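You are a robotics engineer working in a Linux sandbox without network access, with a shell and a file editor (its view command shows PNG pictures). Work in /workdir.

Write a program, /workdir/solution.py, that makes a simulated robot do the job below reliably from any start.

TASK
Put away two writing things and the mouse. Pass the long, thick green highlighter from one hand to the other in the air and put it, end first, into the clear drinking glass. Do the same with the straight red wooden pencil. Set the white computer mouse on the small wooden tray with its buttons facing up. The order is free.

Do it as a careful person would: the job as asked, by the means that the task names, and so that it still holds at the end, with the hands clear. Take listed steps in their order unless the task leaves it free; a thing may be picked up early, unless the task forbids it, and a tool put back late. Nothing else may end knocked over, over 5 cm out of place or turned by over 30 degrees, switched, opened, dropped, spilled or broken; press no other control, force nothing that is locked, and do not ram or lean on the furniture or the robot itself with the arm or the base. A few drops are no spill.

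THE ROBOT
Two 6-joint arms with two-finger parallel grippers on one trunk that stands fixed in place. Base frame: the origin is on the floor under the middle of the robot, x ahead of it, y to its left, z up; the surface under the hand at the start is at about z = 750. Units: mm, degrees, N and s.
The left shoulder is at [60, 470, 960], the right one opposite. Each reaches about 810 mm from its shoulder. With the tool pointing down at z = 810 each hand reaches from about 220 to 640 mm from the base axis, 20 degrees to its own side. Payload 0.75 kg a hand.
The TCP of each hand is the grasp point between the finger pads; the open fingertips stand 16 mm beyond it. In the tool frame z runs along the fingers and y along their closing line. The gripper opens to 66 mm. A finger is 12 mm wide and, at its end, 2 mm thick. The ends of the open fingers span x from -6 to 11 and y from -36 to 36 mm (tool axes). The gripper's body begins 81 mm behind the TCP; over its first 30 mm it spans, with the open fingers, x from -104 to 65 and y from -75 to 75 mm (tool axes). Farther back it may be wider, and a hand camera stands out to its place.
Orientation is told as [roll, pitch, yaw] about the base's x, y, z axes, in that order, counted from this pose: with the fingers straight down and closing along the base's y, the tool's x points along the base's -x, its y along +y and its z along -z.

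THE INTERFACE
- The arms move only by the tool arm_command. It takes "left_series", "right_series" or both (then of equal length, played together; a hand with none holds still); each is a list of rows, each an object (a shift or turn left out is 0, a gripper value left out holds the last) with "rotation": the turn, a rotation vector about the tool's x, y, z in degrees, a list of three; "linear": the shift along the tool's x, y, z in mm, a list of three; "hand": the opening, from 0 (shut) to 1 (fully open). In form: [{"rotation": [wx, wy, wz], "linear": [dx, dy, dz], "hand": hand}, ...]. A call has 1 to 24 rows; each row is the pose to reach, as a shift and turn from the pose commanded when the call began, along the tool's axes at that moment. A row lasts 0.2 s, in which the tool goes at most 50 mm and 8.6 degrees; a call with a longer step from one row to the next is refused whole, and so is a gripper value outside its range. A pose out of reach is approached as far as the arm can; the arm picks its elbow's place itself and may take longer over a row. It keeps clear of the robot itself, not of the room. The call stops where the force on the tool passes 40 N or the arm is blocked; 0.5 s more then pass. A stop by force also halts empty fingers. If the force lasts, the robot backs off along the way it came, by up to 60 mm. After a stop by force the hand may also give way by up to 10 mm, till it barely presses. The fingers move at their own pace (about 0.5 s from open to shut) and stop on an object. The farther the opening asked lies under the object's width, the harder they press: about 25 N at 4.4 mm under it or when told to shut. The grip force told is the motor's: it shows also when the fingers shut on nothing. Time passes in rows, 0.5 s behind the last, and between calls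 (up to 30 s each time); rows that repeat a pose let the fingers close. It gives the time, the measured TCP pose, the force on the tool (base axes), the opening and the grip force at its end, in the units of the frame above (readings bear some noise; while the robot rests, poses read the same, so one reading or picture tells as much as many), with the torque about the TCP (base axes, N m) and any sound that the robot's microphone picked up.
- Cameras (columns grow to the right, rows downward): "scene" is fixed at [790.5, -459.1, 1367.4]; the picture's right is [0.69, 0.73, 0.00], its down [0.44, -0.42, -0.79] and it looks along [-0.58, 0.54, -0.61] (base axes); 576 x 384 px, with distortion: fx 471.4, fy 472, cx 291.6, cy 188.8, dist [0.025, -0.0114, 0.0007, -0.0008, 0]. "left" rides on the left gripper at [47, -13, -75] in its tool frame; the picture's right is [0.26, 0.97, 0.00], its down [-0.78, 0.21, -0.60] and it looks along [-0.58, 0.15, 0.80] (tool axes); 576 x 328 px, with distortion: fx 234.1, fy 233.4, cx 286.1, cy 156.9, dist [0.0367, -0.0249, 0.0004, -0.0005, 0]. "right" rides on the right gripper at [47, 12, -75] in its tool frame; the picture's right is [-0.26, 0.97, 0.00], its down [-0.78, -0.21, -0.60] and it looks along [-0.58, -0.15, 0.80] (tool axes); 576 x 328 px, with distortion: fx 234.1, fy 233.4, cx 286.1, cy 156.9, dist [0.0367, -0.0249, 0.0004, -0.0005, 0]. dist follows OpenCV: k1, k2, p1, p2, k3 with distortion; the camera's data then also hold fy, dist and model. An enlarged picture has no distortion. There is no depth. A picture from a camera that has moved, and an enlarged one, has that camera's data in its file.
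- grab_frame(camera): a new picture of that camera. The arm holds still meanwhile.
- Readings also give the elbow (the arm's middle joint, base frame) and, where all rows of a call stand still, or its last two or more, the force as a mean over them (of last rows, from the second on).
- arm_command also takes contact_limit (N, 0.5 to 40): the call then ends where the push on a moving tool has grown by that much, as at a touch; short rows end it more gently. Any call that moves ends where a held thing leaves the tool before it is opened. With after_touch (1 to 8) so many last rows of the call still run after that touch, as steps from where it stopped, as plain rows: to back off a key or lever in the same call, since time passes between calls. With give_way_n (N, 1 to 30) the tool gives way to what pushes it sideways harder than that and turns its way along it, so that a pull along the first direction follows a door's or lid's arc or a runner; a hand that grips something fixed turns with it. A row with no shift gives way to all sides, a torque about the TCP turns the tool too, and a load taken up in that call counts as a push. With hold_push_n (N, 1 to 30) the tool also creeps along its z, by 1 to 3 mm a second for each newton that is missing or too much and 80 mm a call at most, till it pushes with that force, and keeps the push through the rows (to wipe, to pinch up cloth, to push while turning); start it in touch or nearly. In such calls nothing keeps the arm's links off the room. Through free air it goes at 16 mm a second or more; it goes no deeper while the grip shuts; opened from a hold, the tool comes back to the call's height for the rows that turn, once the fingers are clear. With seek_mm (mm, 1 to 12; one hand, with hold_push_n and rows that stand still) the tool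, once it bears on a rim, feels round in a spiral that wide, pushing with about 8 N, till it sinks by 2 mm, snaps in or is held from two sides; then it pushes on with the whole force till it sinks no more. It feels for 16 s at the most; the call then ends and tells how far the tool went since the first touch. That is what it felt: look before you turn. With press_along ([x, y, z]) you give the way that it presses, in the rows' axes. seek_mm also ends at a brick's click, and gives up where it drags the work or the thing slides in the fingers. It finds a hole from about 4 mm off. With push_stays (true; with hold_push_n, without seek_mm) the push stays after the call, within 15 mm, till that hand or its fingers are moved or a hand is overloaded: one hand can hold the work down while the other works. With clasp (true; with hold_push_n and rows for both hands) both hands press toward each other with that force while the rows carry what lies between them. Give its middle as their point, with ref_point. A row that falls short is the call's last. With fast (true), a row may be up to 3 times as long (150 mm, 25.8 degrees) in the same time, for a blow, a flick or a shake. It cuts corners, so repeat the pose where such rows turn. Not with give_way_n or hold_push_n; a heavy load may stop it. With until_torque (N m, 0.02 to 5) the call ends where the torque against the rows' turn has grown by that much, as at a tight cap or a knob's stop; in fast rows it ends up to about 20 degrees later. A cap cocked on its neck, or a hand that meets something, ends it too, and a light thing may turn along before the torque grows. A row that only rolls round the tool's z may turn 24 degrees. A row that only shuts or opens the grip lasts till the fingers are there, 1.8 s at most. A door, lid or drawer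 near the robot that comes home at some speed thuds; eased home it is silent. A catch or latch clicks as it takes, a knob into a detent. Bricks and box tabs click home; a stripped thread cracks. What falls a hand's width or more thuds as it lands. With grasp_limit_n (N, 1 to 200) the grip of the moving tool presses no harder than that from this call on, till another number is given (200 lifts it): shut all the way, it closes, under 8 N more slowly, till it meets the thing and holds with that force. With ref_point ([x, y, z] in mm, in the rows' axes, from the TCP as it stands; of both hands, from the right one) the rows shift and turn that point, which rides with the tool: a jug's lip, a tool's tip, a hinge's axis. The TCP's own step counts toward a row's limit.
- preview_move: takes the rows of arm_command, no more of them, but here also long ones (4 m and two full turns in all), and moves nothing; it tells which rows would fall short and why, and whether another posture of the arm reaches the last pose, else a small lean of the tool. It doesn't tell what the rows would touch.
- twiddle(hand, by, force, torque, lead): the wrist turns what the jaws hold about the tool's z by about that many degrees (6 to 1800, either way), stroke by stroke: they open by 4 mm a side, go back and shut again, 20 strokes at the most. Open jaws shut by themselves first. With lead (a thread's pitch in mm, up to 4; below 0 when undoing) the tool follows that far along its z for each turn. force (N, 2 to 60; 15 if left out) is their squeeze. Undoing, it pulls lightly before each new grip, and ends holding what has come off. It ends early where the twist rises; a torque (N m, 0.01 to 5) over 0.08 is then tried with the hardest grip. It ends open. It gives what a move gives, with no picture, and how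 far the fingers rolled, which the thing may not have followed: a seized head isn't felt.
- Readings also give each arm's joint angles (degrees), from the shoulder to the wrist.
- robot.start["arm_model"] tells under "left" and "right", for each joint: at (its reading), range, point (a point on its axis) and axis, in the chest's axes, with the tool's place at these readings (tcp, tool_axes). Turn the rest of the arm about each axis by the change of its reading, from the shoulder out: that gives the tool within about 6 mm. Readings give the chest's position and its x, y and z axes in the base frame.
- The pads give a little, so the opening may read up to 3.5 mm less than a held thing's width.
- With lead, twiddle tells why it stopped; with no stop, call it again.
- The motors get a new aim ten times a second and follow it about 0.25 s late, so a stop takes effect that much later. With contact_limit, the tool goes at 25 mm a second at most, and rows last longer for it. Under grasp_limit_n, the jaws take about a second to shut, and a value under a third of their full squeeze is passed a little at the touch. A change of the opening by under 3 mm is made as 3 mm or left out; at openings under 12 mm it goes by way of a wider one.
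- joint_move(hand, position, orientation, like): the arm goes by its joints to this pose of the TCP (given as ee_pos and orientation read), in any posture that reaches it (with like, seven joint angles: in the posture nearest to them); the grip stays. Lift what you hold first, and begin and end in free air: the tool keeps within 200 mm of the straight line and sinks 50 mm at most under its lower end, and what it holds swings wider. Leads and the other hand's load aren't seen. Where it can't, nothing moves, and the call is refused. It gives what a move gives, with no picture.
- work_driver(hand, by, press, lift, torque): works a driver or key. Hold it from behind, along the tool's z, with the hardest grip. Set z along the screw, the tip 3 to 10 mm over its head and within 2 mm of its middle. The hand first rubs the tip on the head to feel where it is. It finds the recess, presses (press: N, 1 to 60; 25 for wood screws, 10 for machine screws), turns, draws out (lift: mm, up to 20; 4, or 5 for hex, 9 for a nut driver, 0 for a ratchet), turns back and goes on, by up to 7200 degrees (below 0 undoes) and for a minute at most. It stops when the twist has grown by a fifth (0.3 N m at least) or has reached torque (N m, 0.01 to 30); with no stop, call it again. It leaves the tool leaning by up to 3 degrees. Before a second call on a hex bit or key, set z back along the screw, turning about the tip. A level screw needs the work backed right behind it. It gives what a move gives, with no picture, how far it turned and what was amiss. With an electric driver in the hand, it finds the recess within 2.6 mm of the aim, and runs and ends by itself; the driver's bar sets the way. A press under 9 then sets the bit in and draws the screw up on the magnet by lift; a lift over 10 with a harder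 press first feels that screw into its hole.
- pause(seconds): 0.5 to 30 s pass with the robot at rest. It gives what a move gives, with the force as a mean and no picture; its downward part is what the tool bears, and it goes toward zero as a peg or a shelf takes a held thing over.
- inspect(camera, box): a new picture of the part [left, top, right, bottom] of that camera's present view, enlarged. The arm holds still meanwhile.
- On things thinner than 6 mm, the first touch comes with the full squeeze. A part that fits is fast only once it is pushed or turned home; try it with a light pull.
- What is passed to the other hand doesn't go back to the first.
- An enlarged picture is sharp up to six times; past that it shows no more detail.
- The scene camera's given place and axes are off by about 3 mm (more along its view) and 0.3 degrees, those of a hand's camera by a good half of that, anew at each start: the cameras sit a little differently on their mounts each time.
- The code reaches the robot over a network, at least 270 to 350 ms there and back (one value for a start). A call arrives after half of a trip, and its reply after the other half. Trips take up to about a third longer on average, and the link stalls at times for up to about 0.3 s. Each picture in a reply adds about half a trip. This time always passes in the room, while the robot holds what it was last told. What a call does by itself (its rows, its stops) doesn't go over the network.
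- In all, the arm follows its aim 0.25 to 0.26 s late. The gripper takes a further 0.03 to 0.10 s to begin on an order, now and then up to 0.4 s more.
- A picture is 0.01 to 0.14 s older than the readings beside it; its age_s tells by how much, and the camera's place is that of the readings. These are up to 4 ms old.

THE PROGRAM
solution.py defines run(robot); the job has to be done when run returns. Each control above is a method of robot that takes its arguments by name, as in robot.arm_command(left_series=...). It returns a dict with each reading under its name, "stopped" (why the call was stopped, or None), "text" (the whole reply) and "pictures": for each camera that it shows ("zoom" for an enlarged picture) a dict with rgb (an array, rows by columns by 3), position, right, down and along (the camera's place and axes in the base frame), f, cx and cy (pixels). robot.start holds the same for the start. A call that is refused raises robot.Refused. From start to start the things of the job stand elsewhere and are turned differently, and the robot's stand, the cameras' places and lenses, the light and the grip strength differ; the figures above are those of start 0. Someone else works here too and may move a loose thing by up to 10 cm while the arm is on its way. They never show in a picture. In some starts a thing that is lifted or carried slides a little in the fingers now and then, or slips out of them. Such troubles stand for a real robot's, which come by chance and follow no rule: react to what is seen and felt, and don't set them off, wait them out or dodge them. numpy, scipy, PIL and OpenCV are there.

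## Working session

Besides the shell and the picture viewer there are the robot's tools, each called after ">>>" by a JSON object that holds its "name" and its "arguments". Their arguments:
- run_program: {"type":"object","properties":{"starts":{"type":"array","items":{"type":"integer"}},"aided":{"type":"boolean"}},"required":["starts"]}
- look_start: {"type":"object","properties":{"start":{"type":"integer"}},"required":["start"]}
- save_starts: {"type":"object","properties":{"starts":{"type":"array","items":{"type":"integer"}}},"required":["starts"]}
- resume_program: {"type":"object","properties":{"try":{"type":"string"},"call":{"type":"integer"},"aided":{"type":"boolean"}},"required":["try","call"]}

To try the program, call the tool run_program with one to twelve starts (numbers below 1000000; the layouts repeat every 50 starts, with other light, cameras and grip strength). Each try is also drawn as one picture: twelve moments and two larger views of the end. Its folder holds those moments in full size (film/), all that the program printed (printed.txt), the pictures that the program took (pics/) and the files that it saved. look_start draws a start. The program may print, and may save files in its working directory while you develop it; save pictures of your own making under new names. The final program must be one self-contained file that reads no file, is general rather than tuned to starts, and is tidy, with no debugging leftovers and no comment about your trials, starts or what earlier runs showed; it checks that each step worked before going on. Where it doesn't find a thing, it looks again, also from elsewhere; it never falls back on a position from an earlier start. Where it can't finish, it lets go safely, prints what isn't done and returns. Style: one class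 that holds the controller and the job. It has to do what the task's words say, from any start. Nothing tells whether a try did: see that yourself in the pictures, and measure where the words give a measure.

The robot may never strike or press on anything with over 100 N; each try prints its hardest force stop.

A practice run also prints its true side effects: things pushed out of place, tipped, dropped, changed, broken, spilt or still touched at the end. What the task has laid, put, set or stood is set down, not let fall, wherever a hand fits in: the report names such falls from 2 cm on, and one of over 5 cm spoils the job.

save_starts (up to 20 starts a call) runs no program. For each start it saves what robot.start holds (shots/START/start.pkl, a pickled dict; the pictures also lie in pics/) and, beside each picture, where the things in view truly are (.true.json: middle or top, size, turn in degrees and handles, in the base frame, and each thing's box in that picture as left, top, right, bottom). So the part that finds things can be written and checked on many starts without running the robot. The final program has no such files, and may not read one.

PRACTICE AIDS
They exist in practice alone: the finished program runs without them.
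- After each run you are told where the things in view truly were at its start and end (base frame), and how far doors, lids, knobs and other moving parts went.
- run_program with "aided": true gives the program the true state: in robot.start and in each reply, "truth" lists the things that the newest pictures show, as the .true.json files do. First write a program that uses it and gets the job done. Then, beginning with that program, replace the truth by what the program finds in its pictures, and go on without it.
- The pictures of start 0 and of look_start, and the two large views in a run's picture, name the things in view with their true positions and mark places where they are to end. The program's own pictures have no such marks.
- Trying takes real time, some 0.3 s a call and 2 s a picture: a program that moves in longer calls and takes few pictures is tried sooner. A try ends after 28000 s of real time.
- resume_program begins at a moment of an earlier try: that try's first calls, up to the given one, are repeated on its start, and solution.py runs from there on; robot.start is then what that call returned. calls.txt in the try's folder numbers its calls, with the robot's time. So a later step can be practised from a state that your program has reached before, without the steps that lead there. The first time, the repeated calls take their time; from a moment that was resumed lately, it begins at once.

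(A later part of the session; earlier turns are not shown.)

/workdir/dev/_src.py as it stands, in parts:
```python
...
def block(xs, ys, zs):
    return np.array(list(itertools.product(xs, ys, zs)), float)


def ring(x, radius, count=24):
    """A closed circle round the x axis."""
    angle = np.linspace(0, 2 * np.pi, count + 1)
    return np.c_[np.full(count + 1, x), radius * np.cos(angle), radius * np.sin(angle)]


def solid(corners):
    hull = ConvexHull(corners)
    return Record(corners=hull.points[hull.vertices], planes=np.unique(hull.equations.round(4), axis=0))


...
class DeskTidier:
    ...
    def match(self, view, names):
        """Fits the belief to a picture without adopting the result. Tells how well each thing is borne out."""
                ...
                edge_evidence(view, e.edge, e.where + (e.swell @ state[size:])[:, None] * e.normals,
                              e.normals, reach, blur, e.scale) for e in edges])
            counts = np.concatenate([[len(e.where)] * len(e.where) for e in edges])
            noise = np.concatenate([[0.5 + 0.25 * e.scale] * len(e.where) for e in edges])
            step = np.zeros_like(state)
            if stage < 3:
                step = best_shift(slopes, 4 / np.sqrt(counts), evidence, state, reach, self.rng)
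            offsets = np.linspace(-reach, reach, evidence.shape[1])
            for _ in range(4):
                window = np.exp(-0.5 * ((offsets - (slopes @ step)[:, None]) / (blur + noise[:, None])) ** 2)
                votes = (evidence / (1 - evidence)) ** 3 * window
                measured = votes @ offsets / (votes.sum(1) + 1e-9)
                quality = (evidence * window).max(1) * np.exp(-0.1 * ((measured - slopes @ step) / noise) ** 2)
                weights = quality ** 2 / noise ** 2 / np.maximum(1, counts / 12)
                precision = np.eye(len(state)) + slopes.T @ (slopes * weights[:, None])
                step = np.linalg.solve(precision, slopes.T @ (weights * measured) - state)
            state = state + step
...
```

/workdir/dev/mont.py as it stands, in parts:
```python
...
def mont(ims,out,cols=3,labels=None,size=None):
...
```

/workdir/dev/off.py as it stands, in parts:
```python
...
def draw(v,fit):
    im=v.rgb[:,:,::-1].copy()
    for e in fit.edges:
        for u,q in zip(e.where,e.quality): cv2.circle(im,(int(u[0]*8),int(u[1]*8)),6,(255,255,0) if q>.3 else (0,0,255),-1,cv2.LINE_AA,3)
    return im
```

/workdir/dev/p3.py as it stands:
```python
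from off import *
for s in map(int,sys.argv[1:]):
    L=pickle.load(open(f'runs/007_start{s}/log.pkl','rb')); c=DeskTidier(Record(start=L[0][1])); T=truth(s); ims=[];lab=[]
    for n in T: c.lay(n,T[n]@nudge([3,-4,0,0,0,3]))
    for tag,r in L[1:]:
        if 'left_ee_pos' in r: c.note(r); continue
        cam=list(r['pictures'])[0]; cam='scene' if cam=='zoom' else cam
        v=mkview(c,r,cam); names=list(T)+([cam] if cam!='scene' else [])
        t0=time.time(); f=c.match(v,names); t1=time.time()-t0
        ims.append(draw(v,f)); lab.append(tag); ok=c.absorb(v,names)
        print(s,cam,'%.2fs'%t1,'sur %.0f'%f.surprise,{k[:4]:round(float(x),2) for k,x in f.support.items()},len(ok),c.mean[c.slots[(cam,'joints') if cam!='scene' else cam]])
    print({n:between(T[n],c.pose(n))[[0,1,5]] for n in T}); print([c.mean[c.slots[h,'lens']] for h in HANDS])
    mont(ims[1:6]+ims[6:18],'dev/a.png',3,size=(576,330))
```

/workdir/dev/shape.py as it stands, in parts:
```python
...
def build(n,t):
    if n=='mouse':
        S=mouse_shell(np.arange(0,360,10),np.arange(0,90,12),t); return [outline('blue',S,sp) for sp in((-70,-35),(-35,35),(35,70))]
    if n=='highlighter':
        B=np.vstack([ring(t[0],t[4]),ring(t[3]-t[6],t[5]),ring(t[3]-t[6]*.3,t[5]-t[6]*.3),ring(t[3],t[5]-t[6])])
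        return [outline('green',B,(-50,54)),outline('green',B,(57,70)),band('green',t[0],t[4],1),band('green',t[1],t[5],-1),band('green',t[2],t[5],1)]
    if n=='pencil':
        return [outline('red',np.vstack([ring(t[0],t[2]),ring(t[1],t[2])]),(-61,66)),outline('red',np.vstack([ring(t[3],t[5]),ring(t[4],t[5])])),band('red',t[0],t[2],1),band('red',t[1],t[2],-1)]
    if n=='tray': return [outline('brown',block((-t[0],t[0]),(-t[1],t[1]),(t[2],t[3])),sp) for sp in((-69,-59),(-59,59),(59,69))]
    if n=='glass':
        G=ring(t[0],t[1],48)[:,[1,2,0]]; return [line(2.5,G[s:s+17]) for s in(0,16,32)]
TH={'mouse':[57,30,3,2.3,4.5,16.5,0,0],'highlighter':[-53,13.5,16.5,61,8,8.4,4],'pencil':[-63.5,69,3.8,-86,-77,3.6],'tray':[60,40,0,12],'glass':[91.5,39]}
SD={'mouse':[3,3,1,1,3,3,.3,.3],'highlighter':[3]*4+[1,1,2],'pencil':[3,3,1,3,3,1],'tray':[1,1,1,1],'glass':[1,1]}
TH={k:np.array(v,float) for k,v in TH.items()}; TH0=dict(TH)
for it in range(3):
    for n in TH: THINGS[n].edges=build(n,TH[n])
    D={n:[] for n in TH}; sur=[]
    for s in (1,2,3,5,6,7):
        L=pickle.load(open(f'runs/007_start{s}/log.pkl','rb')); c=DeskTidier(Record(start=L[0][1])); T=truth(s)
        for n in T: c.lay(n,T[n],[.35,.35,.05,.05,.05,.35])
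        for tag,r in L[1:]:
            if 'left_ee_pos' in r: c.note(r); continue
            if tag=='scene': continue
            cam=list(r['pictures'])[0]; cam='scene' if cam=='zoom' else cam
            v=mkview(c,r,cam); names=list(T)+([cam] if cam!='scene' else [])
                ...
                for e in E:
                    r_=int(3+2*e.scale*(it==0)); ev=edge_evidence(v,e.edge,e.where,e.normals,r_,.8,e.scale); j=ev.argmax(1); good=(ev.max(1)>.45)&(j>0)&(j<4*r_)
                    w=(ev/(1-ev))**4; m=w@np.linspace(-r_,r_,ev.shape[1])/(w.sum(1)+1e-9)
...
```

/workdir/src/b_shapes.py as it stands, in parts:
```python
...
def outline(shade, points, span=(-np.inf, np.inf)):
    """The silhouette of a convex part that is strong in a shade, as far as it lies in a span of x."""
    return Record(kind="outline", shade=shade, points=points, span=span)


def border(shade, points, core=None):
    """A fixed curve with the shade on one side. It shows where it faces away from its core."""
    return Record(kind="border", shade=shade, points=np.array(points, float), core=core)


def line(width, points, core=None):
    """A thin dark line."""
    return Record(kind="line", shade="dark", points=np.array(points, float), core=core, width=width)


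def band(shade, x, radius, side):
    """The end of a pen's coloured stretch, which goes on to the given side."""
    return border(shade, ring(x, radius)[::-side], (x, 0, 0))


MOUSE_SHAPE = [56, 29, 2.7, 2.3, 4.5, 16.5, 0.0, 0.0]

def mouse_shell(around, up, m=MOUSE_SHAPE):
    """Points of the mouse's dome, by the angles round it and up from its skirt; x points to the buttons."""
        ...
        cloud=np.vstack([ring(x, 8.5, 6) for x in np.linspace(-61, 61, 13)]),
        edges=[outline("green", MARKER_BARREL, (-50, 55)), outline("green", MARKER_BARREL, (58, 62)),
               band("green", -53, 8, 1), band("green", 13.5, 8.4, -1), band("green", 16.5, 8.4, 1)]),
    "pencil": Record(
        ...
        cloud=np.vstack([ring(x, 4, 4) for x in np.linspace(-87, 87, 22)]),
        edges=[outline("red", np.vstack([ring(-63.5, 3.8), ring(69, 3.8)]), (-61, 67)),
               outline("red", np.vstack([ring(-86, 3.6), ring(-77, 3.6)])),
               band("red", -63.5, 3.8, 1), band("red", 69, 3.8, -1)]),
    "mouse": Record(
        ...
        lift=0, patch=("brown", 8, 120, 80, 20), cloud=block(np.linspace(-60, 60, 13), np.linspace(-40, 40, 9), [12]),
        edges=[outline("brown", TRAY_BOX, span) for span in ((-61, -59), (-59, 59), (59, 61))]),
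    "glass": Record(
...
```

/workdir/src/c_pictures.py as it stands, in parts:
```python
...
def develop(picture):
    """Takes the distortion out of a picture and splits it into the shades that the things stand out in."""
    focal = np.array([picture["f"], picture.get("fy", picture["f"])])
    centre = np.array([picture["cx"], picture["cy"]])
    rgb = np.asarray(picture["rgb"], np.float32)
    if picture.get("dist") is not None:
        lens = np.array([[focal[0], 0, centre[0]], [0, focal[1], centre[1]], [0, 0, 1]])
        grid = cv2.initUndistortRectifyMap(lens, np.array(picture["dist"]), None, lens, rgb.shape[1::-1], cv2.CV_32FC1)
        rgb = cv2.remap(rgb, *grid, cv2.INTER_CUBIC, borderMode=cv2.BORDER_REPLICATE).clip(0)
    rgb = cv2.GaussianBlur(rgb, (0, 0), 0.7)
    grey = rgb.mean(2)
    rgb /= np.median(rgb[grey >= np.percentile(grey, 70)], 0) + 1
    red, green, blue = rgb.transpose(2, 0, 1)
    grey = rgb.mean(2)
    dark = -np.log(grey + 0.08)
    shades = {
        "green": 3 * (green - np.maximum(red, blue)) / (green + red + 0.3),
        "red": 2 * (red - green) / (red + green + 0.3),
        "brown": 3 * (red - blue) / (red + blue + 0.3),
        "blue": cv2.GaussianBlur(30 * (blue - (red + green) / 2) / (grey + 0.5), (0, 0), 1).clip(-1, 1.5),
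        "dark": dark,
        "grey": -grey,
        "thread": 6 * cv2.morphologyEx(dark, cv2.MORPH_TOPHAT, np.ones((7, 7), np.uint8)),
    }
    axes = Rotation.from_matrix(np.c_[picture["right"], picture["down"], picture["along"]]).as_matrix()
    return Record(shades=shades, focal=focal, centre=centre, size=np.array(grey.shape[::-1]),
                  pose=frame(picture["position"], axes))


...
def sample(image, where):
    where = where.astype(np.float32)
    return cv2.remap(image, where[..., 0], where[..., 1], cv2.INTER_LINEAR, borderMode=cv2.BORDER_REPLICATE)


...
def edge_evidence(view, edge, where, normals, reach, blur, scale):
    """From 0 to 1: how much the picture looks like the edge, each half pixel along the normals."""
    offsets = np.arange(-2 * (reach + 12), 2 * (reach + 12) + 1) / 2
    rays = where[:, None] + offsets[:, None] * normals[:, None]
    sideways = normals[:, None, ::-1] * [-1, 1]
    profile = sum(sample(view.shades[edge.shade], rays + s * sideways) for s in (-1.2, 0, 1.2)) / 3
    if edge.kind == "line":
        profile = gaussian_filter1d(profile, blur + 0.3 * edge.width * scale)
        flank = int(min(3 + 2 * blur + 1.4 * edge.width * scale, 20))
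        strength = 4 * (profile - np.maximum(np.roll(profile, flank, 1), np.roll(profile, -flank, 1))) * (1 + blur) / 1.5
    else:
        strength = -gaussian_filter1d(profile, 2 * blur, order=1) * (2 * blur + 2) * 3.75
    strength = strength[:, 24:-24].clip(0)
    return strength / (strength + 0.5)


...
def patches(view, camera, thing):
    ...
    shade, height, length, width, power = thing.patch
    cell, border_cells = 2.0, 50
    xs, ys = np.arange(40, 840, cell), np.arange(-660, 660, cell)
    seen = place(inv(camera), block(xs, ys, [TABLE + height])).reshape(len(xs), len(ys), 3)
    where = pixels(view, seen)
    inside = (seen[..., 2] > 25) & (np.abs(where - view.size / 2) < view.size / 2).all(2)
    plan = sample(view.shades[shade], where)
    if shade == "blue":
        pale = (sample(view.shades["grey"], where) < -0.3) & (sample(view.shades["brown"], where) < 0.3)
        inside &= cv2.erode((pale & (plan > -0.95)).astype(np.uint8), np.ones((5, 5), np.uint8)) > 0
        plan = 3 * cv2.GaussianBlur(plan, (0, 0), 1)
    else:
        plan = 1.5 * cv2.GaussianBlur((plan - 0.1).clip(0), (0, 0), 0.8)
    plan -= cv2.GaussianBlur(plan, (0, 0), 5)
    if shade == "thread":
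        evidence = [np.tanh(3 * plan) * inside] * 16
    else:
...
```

```bash
cd /workdir; python3 - <<'E'
s=open('src/b_shapes.py').read()
a=s.index('MOUSE_SHAPE ='); b=s.index('# lift:')
s=s[:a]+'''def mouse_shell(around, up):
    """Points of the mouse's low dome, by the angles round it and up from its skirt."""
    def bulge(value, power):
        return np.sign(value) * np.abs(value) ** (2 / power)
    around, up = (np.radians(angle).ravel() for angle in np.meshgrid(around, up))
    x, y = (bulge(wave(around), 3.3) * bulge(np.cos(up), 4.5) for wave in (np.cos, np.sin))
    return np.c_[55.5 * x, 28 * y, 3.2 + 12.5 * bulge(np.sin(up), 4.5)]


MOUSE_SHELL = mouse_shell(np.arange(0, 360, 10), (0, 4, 12, 25, 40, 55, 70))
MOUSE_BODY = solid(mouse_shell(np.arange(0, 360, 20), (0, 30, 70)) * [1, 1, 1.3])
MARKER_BARREL = np.vstack([ring(-54, 7.4), ring(56, 8.1), ring(58.6, 7), ring(59.7, 4.5)])
GLASS_RIM = ring(91.5, 39, 48)[:, [1, 2, 0]]
TRAY_BOX = block((-59.6, 59.6), (-39.6, 39.6), (0.3, 11.5))

'''+s[b:]
s=s.replace('''(-50, 55)), outline("green", MARKER_BARREL, (58, 62))''','''(-50, 54)), outline("green", MARKER_BARREL, (57, 62))''')
s=s.replace('''band("green", -53, 8, 1), band("green", 13.5, 8.4, -1), band("green", 16.5, 8.4, 1)''','''band("green", -54, 7.4, 1), band("green", 14.3, 8, -1), band("green", 17.9, 8, 1)''')
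s=s.replace('ring(-63.5, 3.8), ring(69, 3.8)','ring(-63, 3.2), ring(72.3, 3.2)').replace('ring(-86, 3.6), ring(-77, 3.6)','ring(-85.8, 3.5), ring(-77.3, 3.5)').replace('band("red", -63.5, 3.8, 1), band("red", 69, 3.8, -1)','band("red", -63, 3.2, 1), band("red", 72.3, 3.2, -1)')
s=s.replace('(-61, -59), (-59, 59), (59, 61)','(-61, -59), (-59, 59), (59, 61)')
open('src/b_shapes.py','w').write(s)
E
python3 dev/p3.py 2 3 5 6 7 | cut -c1-170 | awk 'NR<=21 || /array/ || /0\.[0-6][0-9]?[,}]/'
```

```text
2 scene 0.14s sur 4 {'penc': 0.97, 'glas': 0.52, 'mous': 1.0, 'tray': 1.0} 3 [ 0.62  0.82 -1.99 -0.12  0.08 -0.05]
2 scene 0.08s sur 1 {'penc': 1.0, 'mous': 0.49} 1 [ 0.84  0.85 -3.23 -0.1   0.06  0.01]
2 scene 0.09s sur 1 {'penc': 1.0, 'mous': 0.65} 2 [ 0.67  0.75 -2.62 -0.11  0.07 -0.03]
2 scene 0.08s sur 7 {'glas': 0.89, 'mous': 0.98, 'tray': 1.0} 3 [ 0.14 -0.46 -5.08 -0.17  0.05 -0.16]
2 scene 0.07s sur 0 {'penc': 1.0, 'mous': 0.62} 1 [ 0.15 -0.45 -5.09 -0.17  0.05 -0.16]
2 scene 0.05s sur 4 {'tray': 1.0} 1 [ 0.11 -1.13 -5.35 -0.2   0.05 -0.2 ]
2 right 0.17s sur 8 {'mous': 0.67, 'high': 0.87, 'glas': 1.0, 'penc': 0.86, 'righ': 0.97} 5 [-0.1  -0.06 -0.68  0.28  0.73  4.17]
2 right 0.12s sur 11 {'mous': 0.84, 'high': 0.83, 'glas': 0.73, 'penc': 0.75, 'righ': 0.98} 5 [ 0.28 -0.69  0.74  0.15  0.17  5.05]
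2 right 0.10s sur 6 {'glas': 0.2, 'mous': 0.97, 'righ': 0.99} 2 [ 0.53 -0.35  0.15 -0.24  0.15  5.35]
2 right 0.12s sur 2 {'glas': 1.0, 'mous': 0.86, 'righ': 1.0, 'tray': 1.0} 4 [ 0.56 -0.39  0.23 -0.29  0.16  5.44]
2 right 0.12s sur 1 {'mous': 0.81, 'glas': 1.0, 'penc': 1.0, 'righ': 1.0, 'tray': 1.0} 5 [ 0.57 -0.41  0.25 -0.29  0.16  5.48]
2 right 0.10s sur 3 {'glas': 0.79, 'mous': 0.76, 'righ': 0.99, 'tray': 1.0} 4 [ 0.48 -0.36  0.17 -0.3   0.22  5.28]
2 left 0.17s sur 5 {'mous': 0.65, 'glas': 0.96, 'left': 0.99, 'penc': 0.82, 'tray': 1.0} 5 [-1.22 -0.76  0.84  3.55 -0.15 -2.39]
2 left 0.11s sur 2 {'mous': 0.77, 'glas': 0.3, 'left': 0.97, 'penc': 1.0, 'tray': 1.0} 4 [-1.34 -0.82  1.07  3.76 -0.44 -2.4 ]
2 left 0.17s sur 17 {'mous': 0.67, 'high': 0.97, 'glas': 0.41, 'left': 0.99, 'penc': 1.0} 4 [-1.33 -0.69  0.85  3.52 -0.39 -2.38]
2 left 0.10s sur 3 {'penc': 1.0, 'glas': 0.58, 'mous': 0.63, 'left': 0.86} 3 [-1.32 -0.67  0.77  3.54 -0.34 -2.34]
2 left 0.13s sur 2 {'mous': 0.77, 'high': 0.98, 'left': 0.99, 'penc': 1.0, 'tray': 1.0} 5 [-1.32 -0.6   0.69  3.55 -0.32 -2.39]
2 left 0.13s sur 1 {'penc': 0.91, 'glas': 1.0, 'mous': 0.6, 'left': 1.0} 3 [-1.27 -0.57  0.65  3.54 -0.32 -2.37]
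2 scene 0.13s sur 1 {'penc': 0.97, 'glas': 0.59, 'mous': 0.94, 'tray': 1.0} 3 [-2.34 -3.56 -1.27 -0.32  0.32  0.01]
{'highlighter': array([ 0.06, -2.22, -0.06]), 'glass': array([0.83, 2.94, 3.63]), 'pencil': array([ 0.4 , -1.12, -0.4 ]), 'mouse': array([0.26, 2.22, 0.76]), 'tray': arra
[array([ 1.11, -1.25, -1.63, -0.06,  0.02,  0.05]), array([-0.49,  0.14, -5.04, -0.16,  0.23,  0.22])]
3 scene 0.10s sur 2 {'glas': 1.0, 'mous': 0.42, 'tray': 1.0} 2 [ 1.27 -1.08 -7.1   0.03  0.01  0.09]
3 scene 0.08s sur 0 {'mous': 0.49, 'tray': 1.0} 1 [ 1.54 -1.53 -7.02 -0.01 -0.01  0.13]
3 right 0.15s sur 10 {'mous': 0.59, 'high': 1.0, 'glas': 0.82, 'penc': 1.0, 'righ': 0.97} 3 [ 0.41  0.99 -0.96 -2.87  2.28  1.84]
3 right 0.16s sur 8 {'mous': 0.84, 'high': 0.96, 'glas': 0.33, 'penc': 0.97, 'righ': 0.94, 'tray': 1.0} 5 [ 0.5   0.55 -0.45 -2.91  2.44  2.24]
3 right 0.15s sur 3 {'mous': 0.45, 'high': 0.95, 'glas': 0.46, 'penc': 1.0, 'righ': 1.0, 'tray': 1.0} 4 [ 0.42  0.55 -0.55 -2.86  2.79  2.11]
3 right 0.15s sur 3 {'mous': 0.64, 'glas': 0.93, 'penc': 1.0, 'righ': 1.0, 'tray': 1.0} 5 [ 0.43  0.54 -0.59 -2.95  2.88  2.16]
3 right 0.12s sur 2 {'mous': 0.46, 'high': 1.0, 'glas': 0.98, 'penc': 1.0, 'righ': 0.92, 'tray': 1.0} 5 [ 0.4   0.52 -0.54 -2.98  2.89  2.13]
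3 left 0.16s sur 2 {'mous': 0.84, 'high': 0.99, 'glas': 0.4, 'left': 0.94, 'penc': 0.89, 'tray': 1.0} 5 [ 1.33  0.47 -0.64 -3.1   1.75 -2.27]
3 left 0.15s sur 12 {'mous': 0.88, 'high': 0.99, 'glas': 0.32, 'left': 0.98, 'penc': 0.89} 4 [ 1.21  0.04  0.05 -3.07  1.76 -2.46]
{'highlighter': array([-1.39, -7.39, -0.29]), 'glass': array([ 6.11, -4.1 ,  2.66]), 'pencil': array([3.1 , 7.15, 0.16]), 'mouse': array([ 0.01, 10.64, -0.28]), 'tray': a
[array([-0.51, -1.63, -2.55,  0.02,  0.08,  0.11]), array([-1.33, -1.06, -0.42,  0.01, -0.05,  0.08])]
5 scene 0.14s sur 8 {'glas': 0.92, 'mous': 0.42, 'high': 0.99} 2 [-2.84 -0.09 -5.97 -0.22 -0.38  0.  ]
5 scene 0.06s sur 3 {'penc': 1.0, 'mous': 0.0} 1 [-1.83 -1.31 -5.48 -0.3  -0.45  0.11]
5 scene 0.11s sur 1 {'glas': 1.0, 'mous': 0.38, 'high': 0.99} 2 [-1.95 -1.92 -5.5  -0.35 -0.44  0.14]
5 right 0.12s sur 8 {'glas': 0.58, 'mous': 0.92, 'righ': 1.0, 'high': 0.92} 3 [ 0.1  -0.83  0.82  0.08 -1.3  -1.04]
5 right 0.14s sur 12 {'mous': 0.76, 'high': 0.92, 'glas': 0.41, 'righ': 1.0, 'tray': 1.0} 4 [ 0.05 -0.72  0.73 -0.25 -1.72 -1.55]
5 left 0.14s sur 4 {'mous': 1.0, 'high': 0.98, 'glas': 0.28, 'left': 0.94, 'tray': 0.98} 4 [-1.37 -0.59 -0.12  1.34  1.38 -0.18]
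5 left 0.13s sur 7 {'mous': 0.92, 'high': 0.97, 'glas': 0.16, 'left': 0.97, 'penc': 1.0} 4 [-1.7  -0.67  0.17  1.85  1.67 -0.5 ]
{'highlighter': array([-2.97,  0.36,  0.45]), 'glass': array([0.52, 4.26, 4.24]), 'pencil': array([ 2.38, -4.  ,  0.24]), 'mouse': array([ 3.28, -0.79, -0.76]), 'tray': a
[array([-0.9 , -0.23, -0.22,  0.23,  0.15,  0.19]), array([-1.23,  1.11,  0.74,  0.02, -0.08,  0.06])]
6 scene 0.17s sur 6 {'mous': 0.99, 'high': 0.97, 'glas': 0.66, 'penc': 1.0, 'tray': 0.97} 5 [ 2.31 -0.78 -5.63  0.22  0.22 -0.15]
6 scene 0.14s sur 3 {'mous': 0.0, 'high': 0.99, 'glas': 1.0, 'penc': 1.0, 'tray': 0.9} 4 [ 1.96 -0.85 -4.71  0.21  0.23 -0.19]
6 scene 0.10s sur 1 {'penc': 1.0, 'mous': 0.36, 'high': 0.99} 2 [ 2.02 -0.96 -4.72  0.2   0.22 -0.17]
6 scene 0.16s sur 4 {'tray': 0.92, 'glas': 0.77, 'mous': 0.53, 'high': 0.99} 3 [ 2.19 -1.32 -5.62  0.19  0.21 -0.15]
6 scene 0.12s sur 3 {'glas': 0.85, 'mous': 0.46, 'tray': 0.92} 2 [ 1.98 -1.9  -6.    0.16  0.23 -0.19]
6 scene 0.13s sur 2 {'glas': 0.76, 'mous': 0.3, 'tray': 0.89} 2 [ 2.11 -2.27 -6.46  0.14  0.22 -0.17]
6 right 0.15s sur 7 {'mous': 0.6, 'high': 0.93, 'glas': 0.56, 'penc': 1.0, 'righ': 0.92, 'tray': 1.0} 5 [ 0.32 -0.28  0.57 -1.31 -0.06  4.14]
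6 right 0.15s sur 2 {'mous': 0.55, 'high': 0.95, 'glas': 0.2, 'righ': 1.0, 'tray': 1.0} 3 [ 0.26 -0.17  0.37 -1.39  0.07  4.03]
6 right 0.14s sur 1 {'mous': 0.93, 'high': 0.99, 'glas': 0.63, 'righ': 0.89, 'tray': 1.0} 5 [ 0.34 -0.02  0.22 -1.37  0.1   4.15]
6 left 0.14s sur 2 {'mous': 1.0, 'high': 0.98, 'glas': 0.47, 'left': 0.88, 'tray': 1.0} 4 [ 0.84 -0.02 -0.09 -1.75 -0.07 -1.29]
6 left 0.13s sur 5 {'mous': 0.95, 'high': 1.0, 'glas': 0.34, 'left': 0.95, 'tray': 1.0} 4 [ 0.83 -0.17  0.12 -1.78 -0.01 -1.4 ]
6 scene 0.15s sur 1 {'mous': 0.92, 'high': 0.97, 'glas': 0.65, 'penc': 1.0, 'tray': 0.97} 5 [ 3.99 -7.02 -5.85 -0.13 -0.01 -0.11]
{'highlighter': array([ 1.39, -0.95, -0.17]), 'glass': array([0.47, 1.14, 2.24]), 'pencil': array([ 1.48, -0.76, -0.09]), 'mouse': array([3.33, 0.49, 0.91]), 'tray': arra
[array([-2.05,  0.69,  4.98, -0.06,  0.17,  0.01]), array([-0.64,  1.27, -0.15, -0.05,  0.04,  0.04])]
7 scene 0.11s sur 3 {'penc': 0.86, 'mous': 0.65, 'high': 0.99} 3 [-1.73  0.08 -2.32 -0.07 -0.08 -0.09]
7 scene 0.15s sur 3 {'penc': 0.86, 'glas': 1.0, 'mous': 0.57, 'tray': 1.0} 3 [-1.9  -1.19 -2.59 -0.12 -0.08 -0.1 ]
7 scene 0.11s sur 3 {'glas': 1.0, 'mous': 0.69, 'tray': 1.0} 3 [-1.91 -1.45 -3.6  -0.12 -0.07 -0.11]
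7 right 0.16s sur 6 {'mous': 0.36, 'high': 1.0, 'glas': 1.0, 'penc': 0.97, 'righ': 0.94} 4 [ 1.36  0.53 -0.77 -3.93  0.52 -0.8 ]
7 right 0.15s sur 9 {'mous': 0.71, 'high': 0.98, 'glas': 0.22, 'penc': 0.95, 'righ': 0.96} 4 [ 1.23 -0.25  0.76 -3.81 -0.52 -0.79]
7 right 0.12s sur 8 {'glas': 0.45, 'mous': 0.56, 'righ': 0.99, 'high': 1.0} 2 [ 1.26 -0.13  0.41 -3.87 -0.14 -0.64]
7 right 0.15s sur 5 {'mous': 0.62, 'high': 1.0, 'glas': 0.89, 'righ': 1.0, 'tray': 1.0} 5 [ 1.25 -0.03  0.26 -3.81 -0.11 -0.58]
7 right 0.15s sur 3 {'mous': 0.63, 'glas': 0.91, 'penc': 1.0, 'righ': 1.0, 'tray': 1.0} 5 [ 1.25 -0.04  0.32 -3.88 -0.12 -0.54]
7 left 0.15s sur 4 {'mous': 1.0, 'high': 0.99, 'glas': 0.41, 'left': 0.92, 'penc': 0.89, 'tray': 1.0} 5 [-0.92 -0.12 -0.11  1.24  1.85 -3.87]
7 left 0.13s sur 5 {'penc': 0.9, 'glas': 0.33, 'high': 0.97, 'left': 0.98} 3 [-1.07 -0.24  0.09  1.47  2.09 -4.08]
{'highlighter': array([5.66, 0.86, 0.88]), 'glass': array([-3.07, -0.74,  3.15]), 'pencil': array([1.31, 4.09, 0.74]), 'mouse': array([ 5.55,  2.07, -3.26]), 'tray': arra
[array([-0.88,  0.27, -1.03,  0.03,  0.27,  0.14]), array([ 0.43, -1.29,  0.94, -0.03,  0.03, -0.15])]
```

View /workdir/dev/a.png

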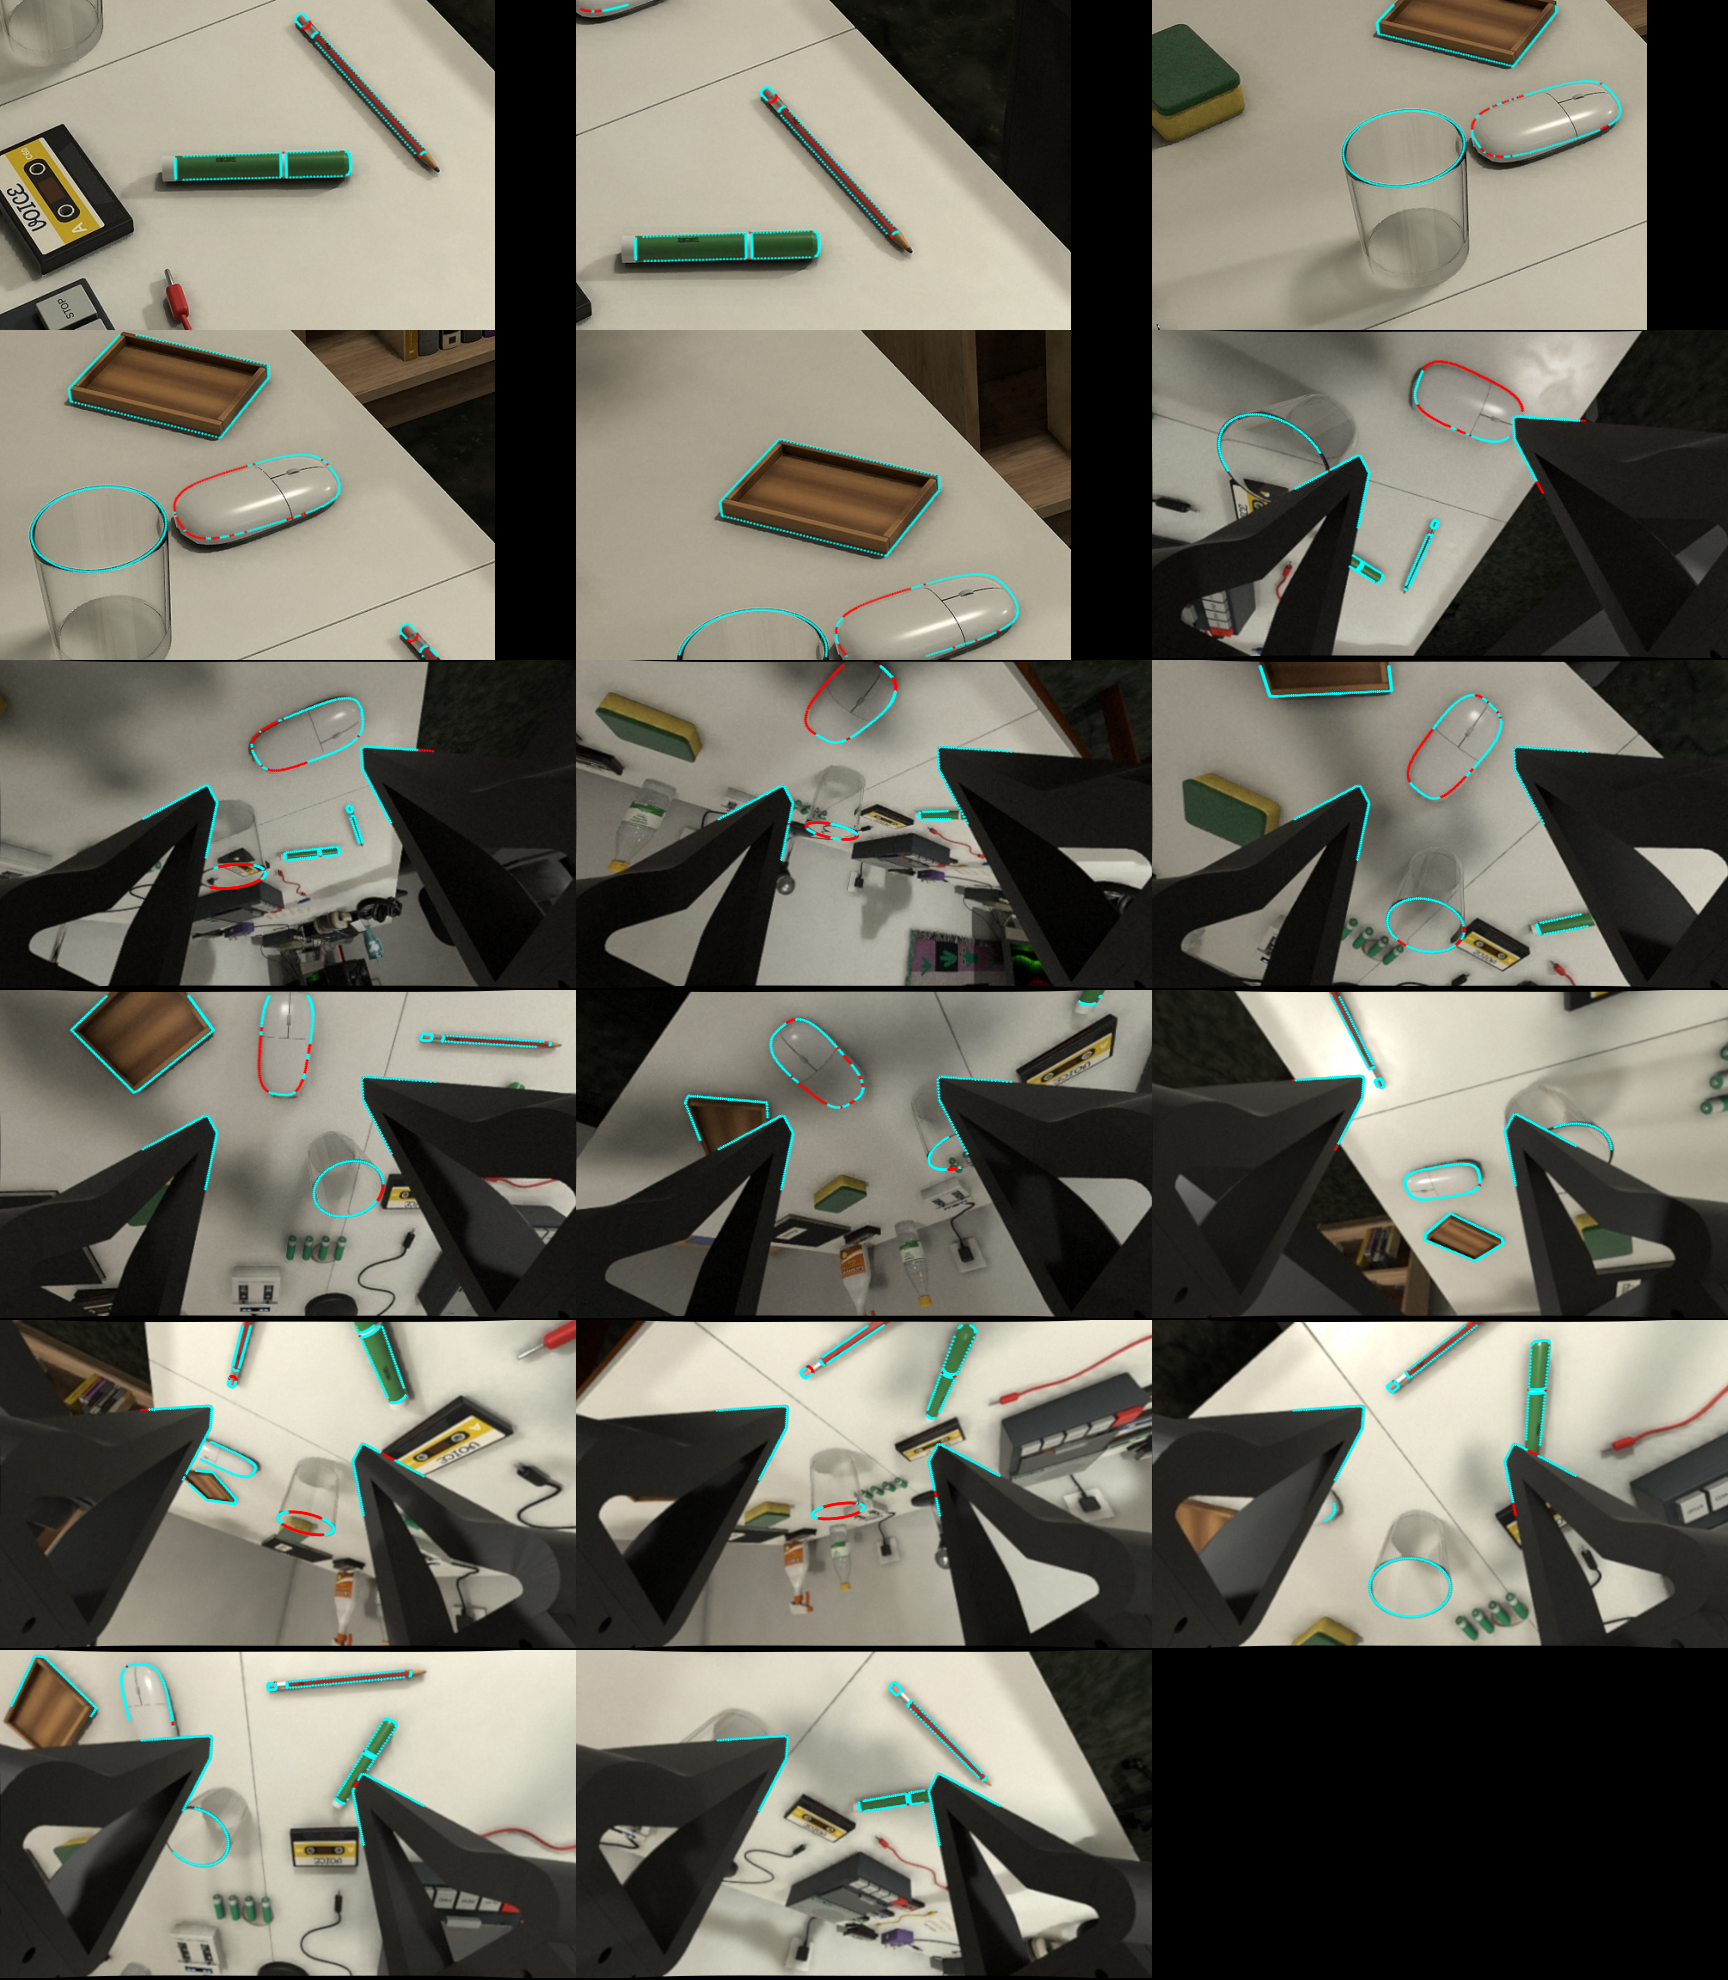

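```bash
cd /workdir; python3 - <<'E'
s=open('src/c_pictures.py').read()
a=s.index('    profile = sum(sample('); b=s.index('    return strength / (strength + 0.5)')
s=s[:a]+'''    strength = 0
    for shade in edge.shades:
        profile = sum(sample(view.shades[shade], rays + s * sideways) for s in (-1.2, 0, 1.2)) / 3
        if edge.kind == "line":
            profile = gaussian_filter1d(profile, blur + 0.3 * edge.width * scale)
            flank = int(min(3 + 2 * blur + 1.4 * edge.width * scale, 20))
            peak = profile - np.maximum(np.roll(profile, flank, 1), np.roll(profile, -flank, 1))
            answer = peak * (1 + blur) * (2 + 4 / edge.width)
        else:
            answer = -gaussian_filter1d(profile, 2 * blur, order=1) * (blur + 1) * 7.5
        strength = strength + answer[:, 24:-24].clip(0)
'''+s[b:]
s=s.replace('''        "grey": -grey,
''','''        "light": 2.5 * grey.clip(0, 1.15),
''').replace('(sample(view.shades["grey"], where) < -0.3)','(sample(view.shades["light"], where) > 0.75)')
open('src/c_pictures.py','w').write(s)
s=open('src/b_shapes.py').read()
s=s.replace('kind="outline", shade=shade,','kind="outline", shades=shade.split(),').replace('kind="border", shade=shade,','kind="border", shades=[shade],').replace('kind="line", shade="dark",','kind="line", shades=["dark"],')
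open('src/b_shapes.py','w').write(s)

s=open('dev/shape.py').read()
s=s.replace('''        S=mouse_shell(np.arange(0,360,10),np.arange(0,90,12),t); return [outline('blue',S,sp) for sp in((-70,-35),(-35,35),(35,70))]''','''        def top(x,y):
            rho=(np.abs(x/t[0])**t[2]+np.abs(y/t[1])**t[2])**(1/t[2]); return np.c_[x,y,t[4]+t[5]*(1+t[6]*x/t[0])*(1-rho.clip(0,1)**t[3])**(1/t[3])]
        a=np.radians(np.arange(0,360,10)); bl=lambda v:np.sign(v)*np.abs(v)**(2/t[2])
        S=np.vstack([top(r*t[0]*bl(np.cos(a)),r*t[1]*bl(np.sin(a))) for r in (1.0000001,.99,.96,.9,.8,.65,.45,.2)])
        return [outline('blue light',S,sp) for sp in((-70,-35),(-35,35),(35,70))]+[line(.5,top(np.linspace(t[7],t[7],13),np.linspace(-22,22,13)),(0,0,-15)),line(.5,top(np.linspace(t[7]+1,50,10),np.zeros(10)),(0,0,-40))]''')
s=s.replace("'mouse':[57,30,3,2.3,4.5,16.5,0,0]","'mouse':[56.5,29,3.2,3,4,14,0,18]").replace("'mouse':[3,3,1,1,3,3,.3,.3]","'mouse':[3,3,1,1,3,3,.3,3]")
s=s.replace("[-53,13.5,16.5,61,8,8.4,4]","[-54,14.3,17.9,59.7,7.4,8,3.6]").replace("[-63.5,69,3.8,-86,-77,3.6]","[-63,72.3,3.2,-86,-77,3.5]").replace("[60,40,0,12]","[59.6,39.6,.3,11.5]")
s=s.replace("for s in (1,2,3,5,6,7):\n        L=pickle.load(open(f'runs/007_start{s}/log.pkl','rb'))","for s in (0,1,2,3,5,6,7):\n        L=pickle.load(open(f'runs/00{7 if s else 6}_start{s}/log.pkl','rb'))")
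s=s.replace("cam='scene' if cam=='zoom' else cam","cam=cam if cam!='zoom' else min(('scene','left','right'),key=lambda h:500 if h=='scene' else norm(np.array(c.reading[h+'_ee_pos'])-r['pictures']['zoom']['position']))")
s=s.replace("    for n in TH:\n        def res","    for n in ['mouse']:\n        def res").replace("(it==0))","(it<2)*(n=='mouse'))").replace('range(3)','range(4)')
s=s.replace("            for n in T:\n                E=","            if it==3 and (cam=='scene' and 'mouse' in tag or s==0 and 'zoom' in r['pictures']): ims.append(draw(v,c.match(v,['mouse'])))\n            for n in ['mouse']:\n                E=")
s=s.replace("for it in","ims=[]\nfor it in",1)+"mont(ims,'dev/a.png',3,size=(576,330))\n"
open('dev/shape.py','w').write(s)
E
time python3 dev/shape.py
```

```text
0 mouse 83 [55.63 28.21  3.27  2.83  3.44 15.69 -0.06 15.77] mad 0.842504590247759
1 mouse 82 [55.51 28.01  3.29  2.77  3.32 16.43 -0.1  12.84] mad 0.8647610960813539
2 mouse 82 [55.49 28.11  3.31  2.79  3.43 16.06 -0.07 12.48] mad 0.6506962357264972
3 mouse 82 [55.44 28.19  3.34  2.75  3.54 15.93 -0.06 12.24] mad 0.6126979117549111
real	1m32.963s
user	2m58.273s
sys	0m0.275s
```

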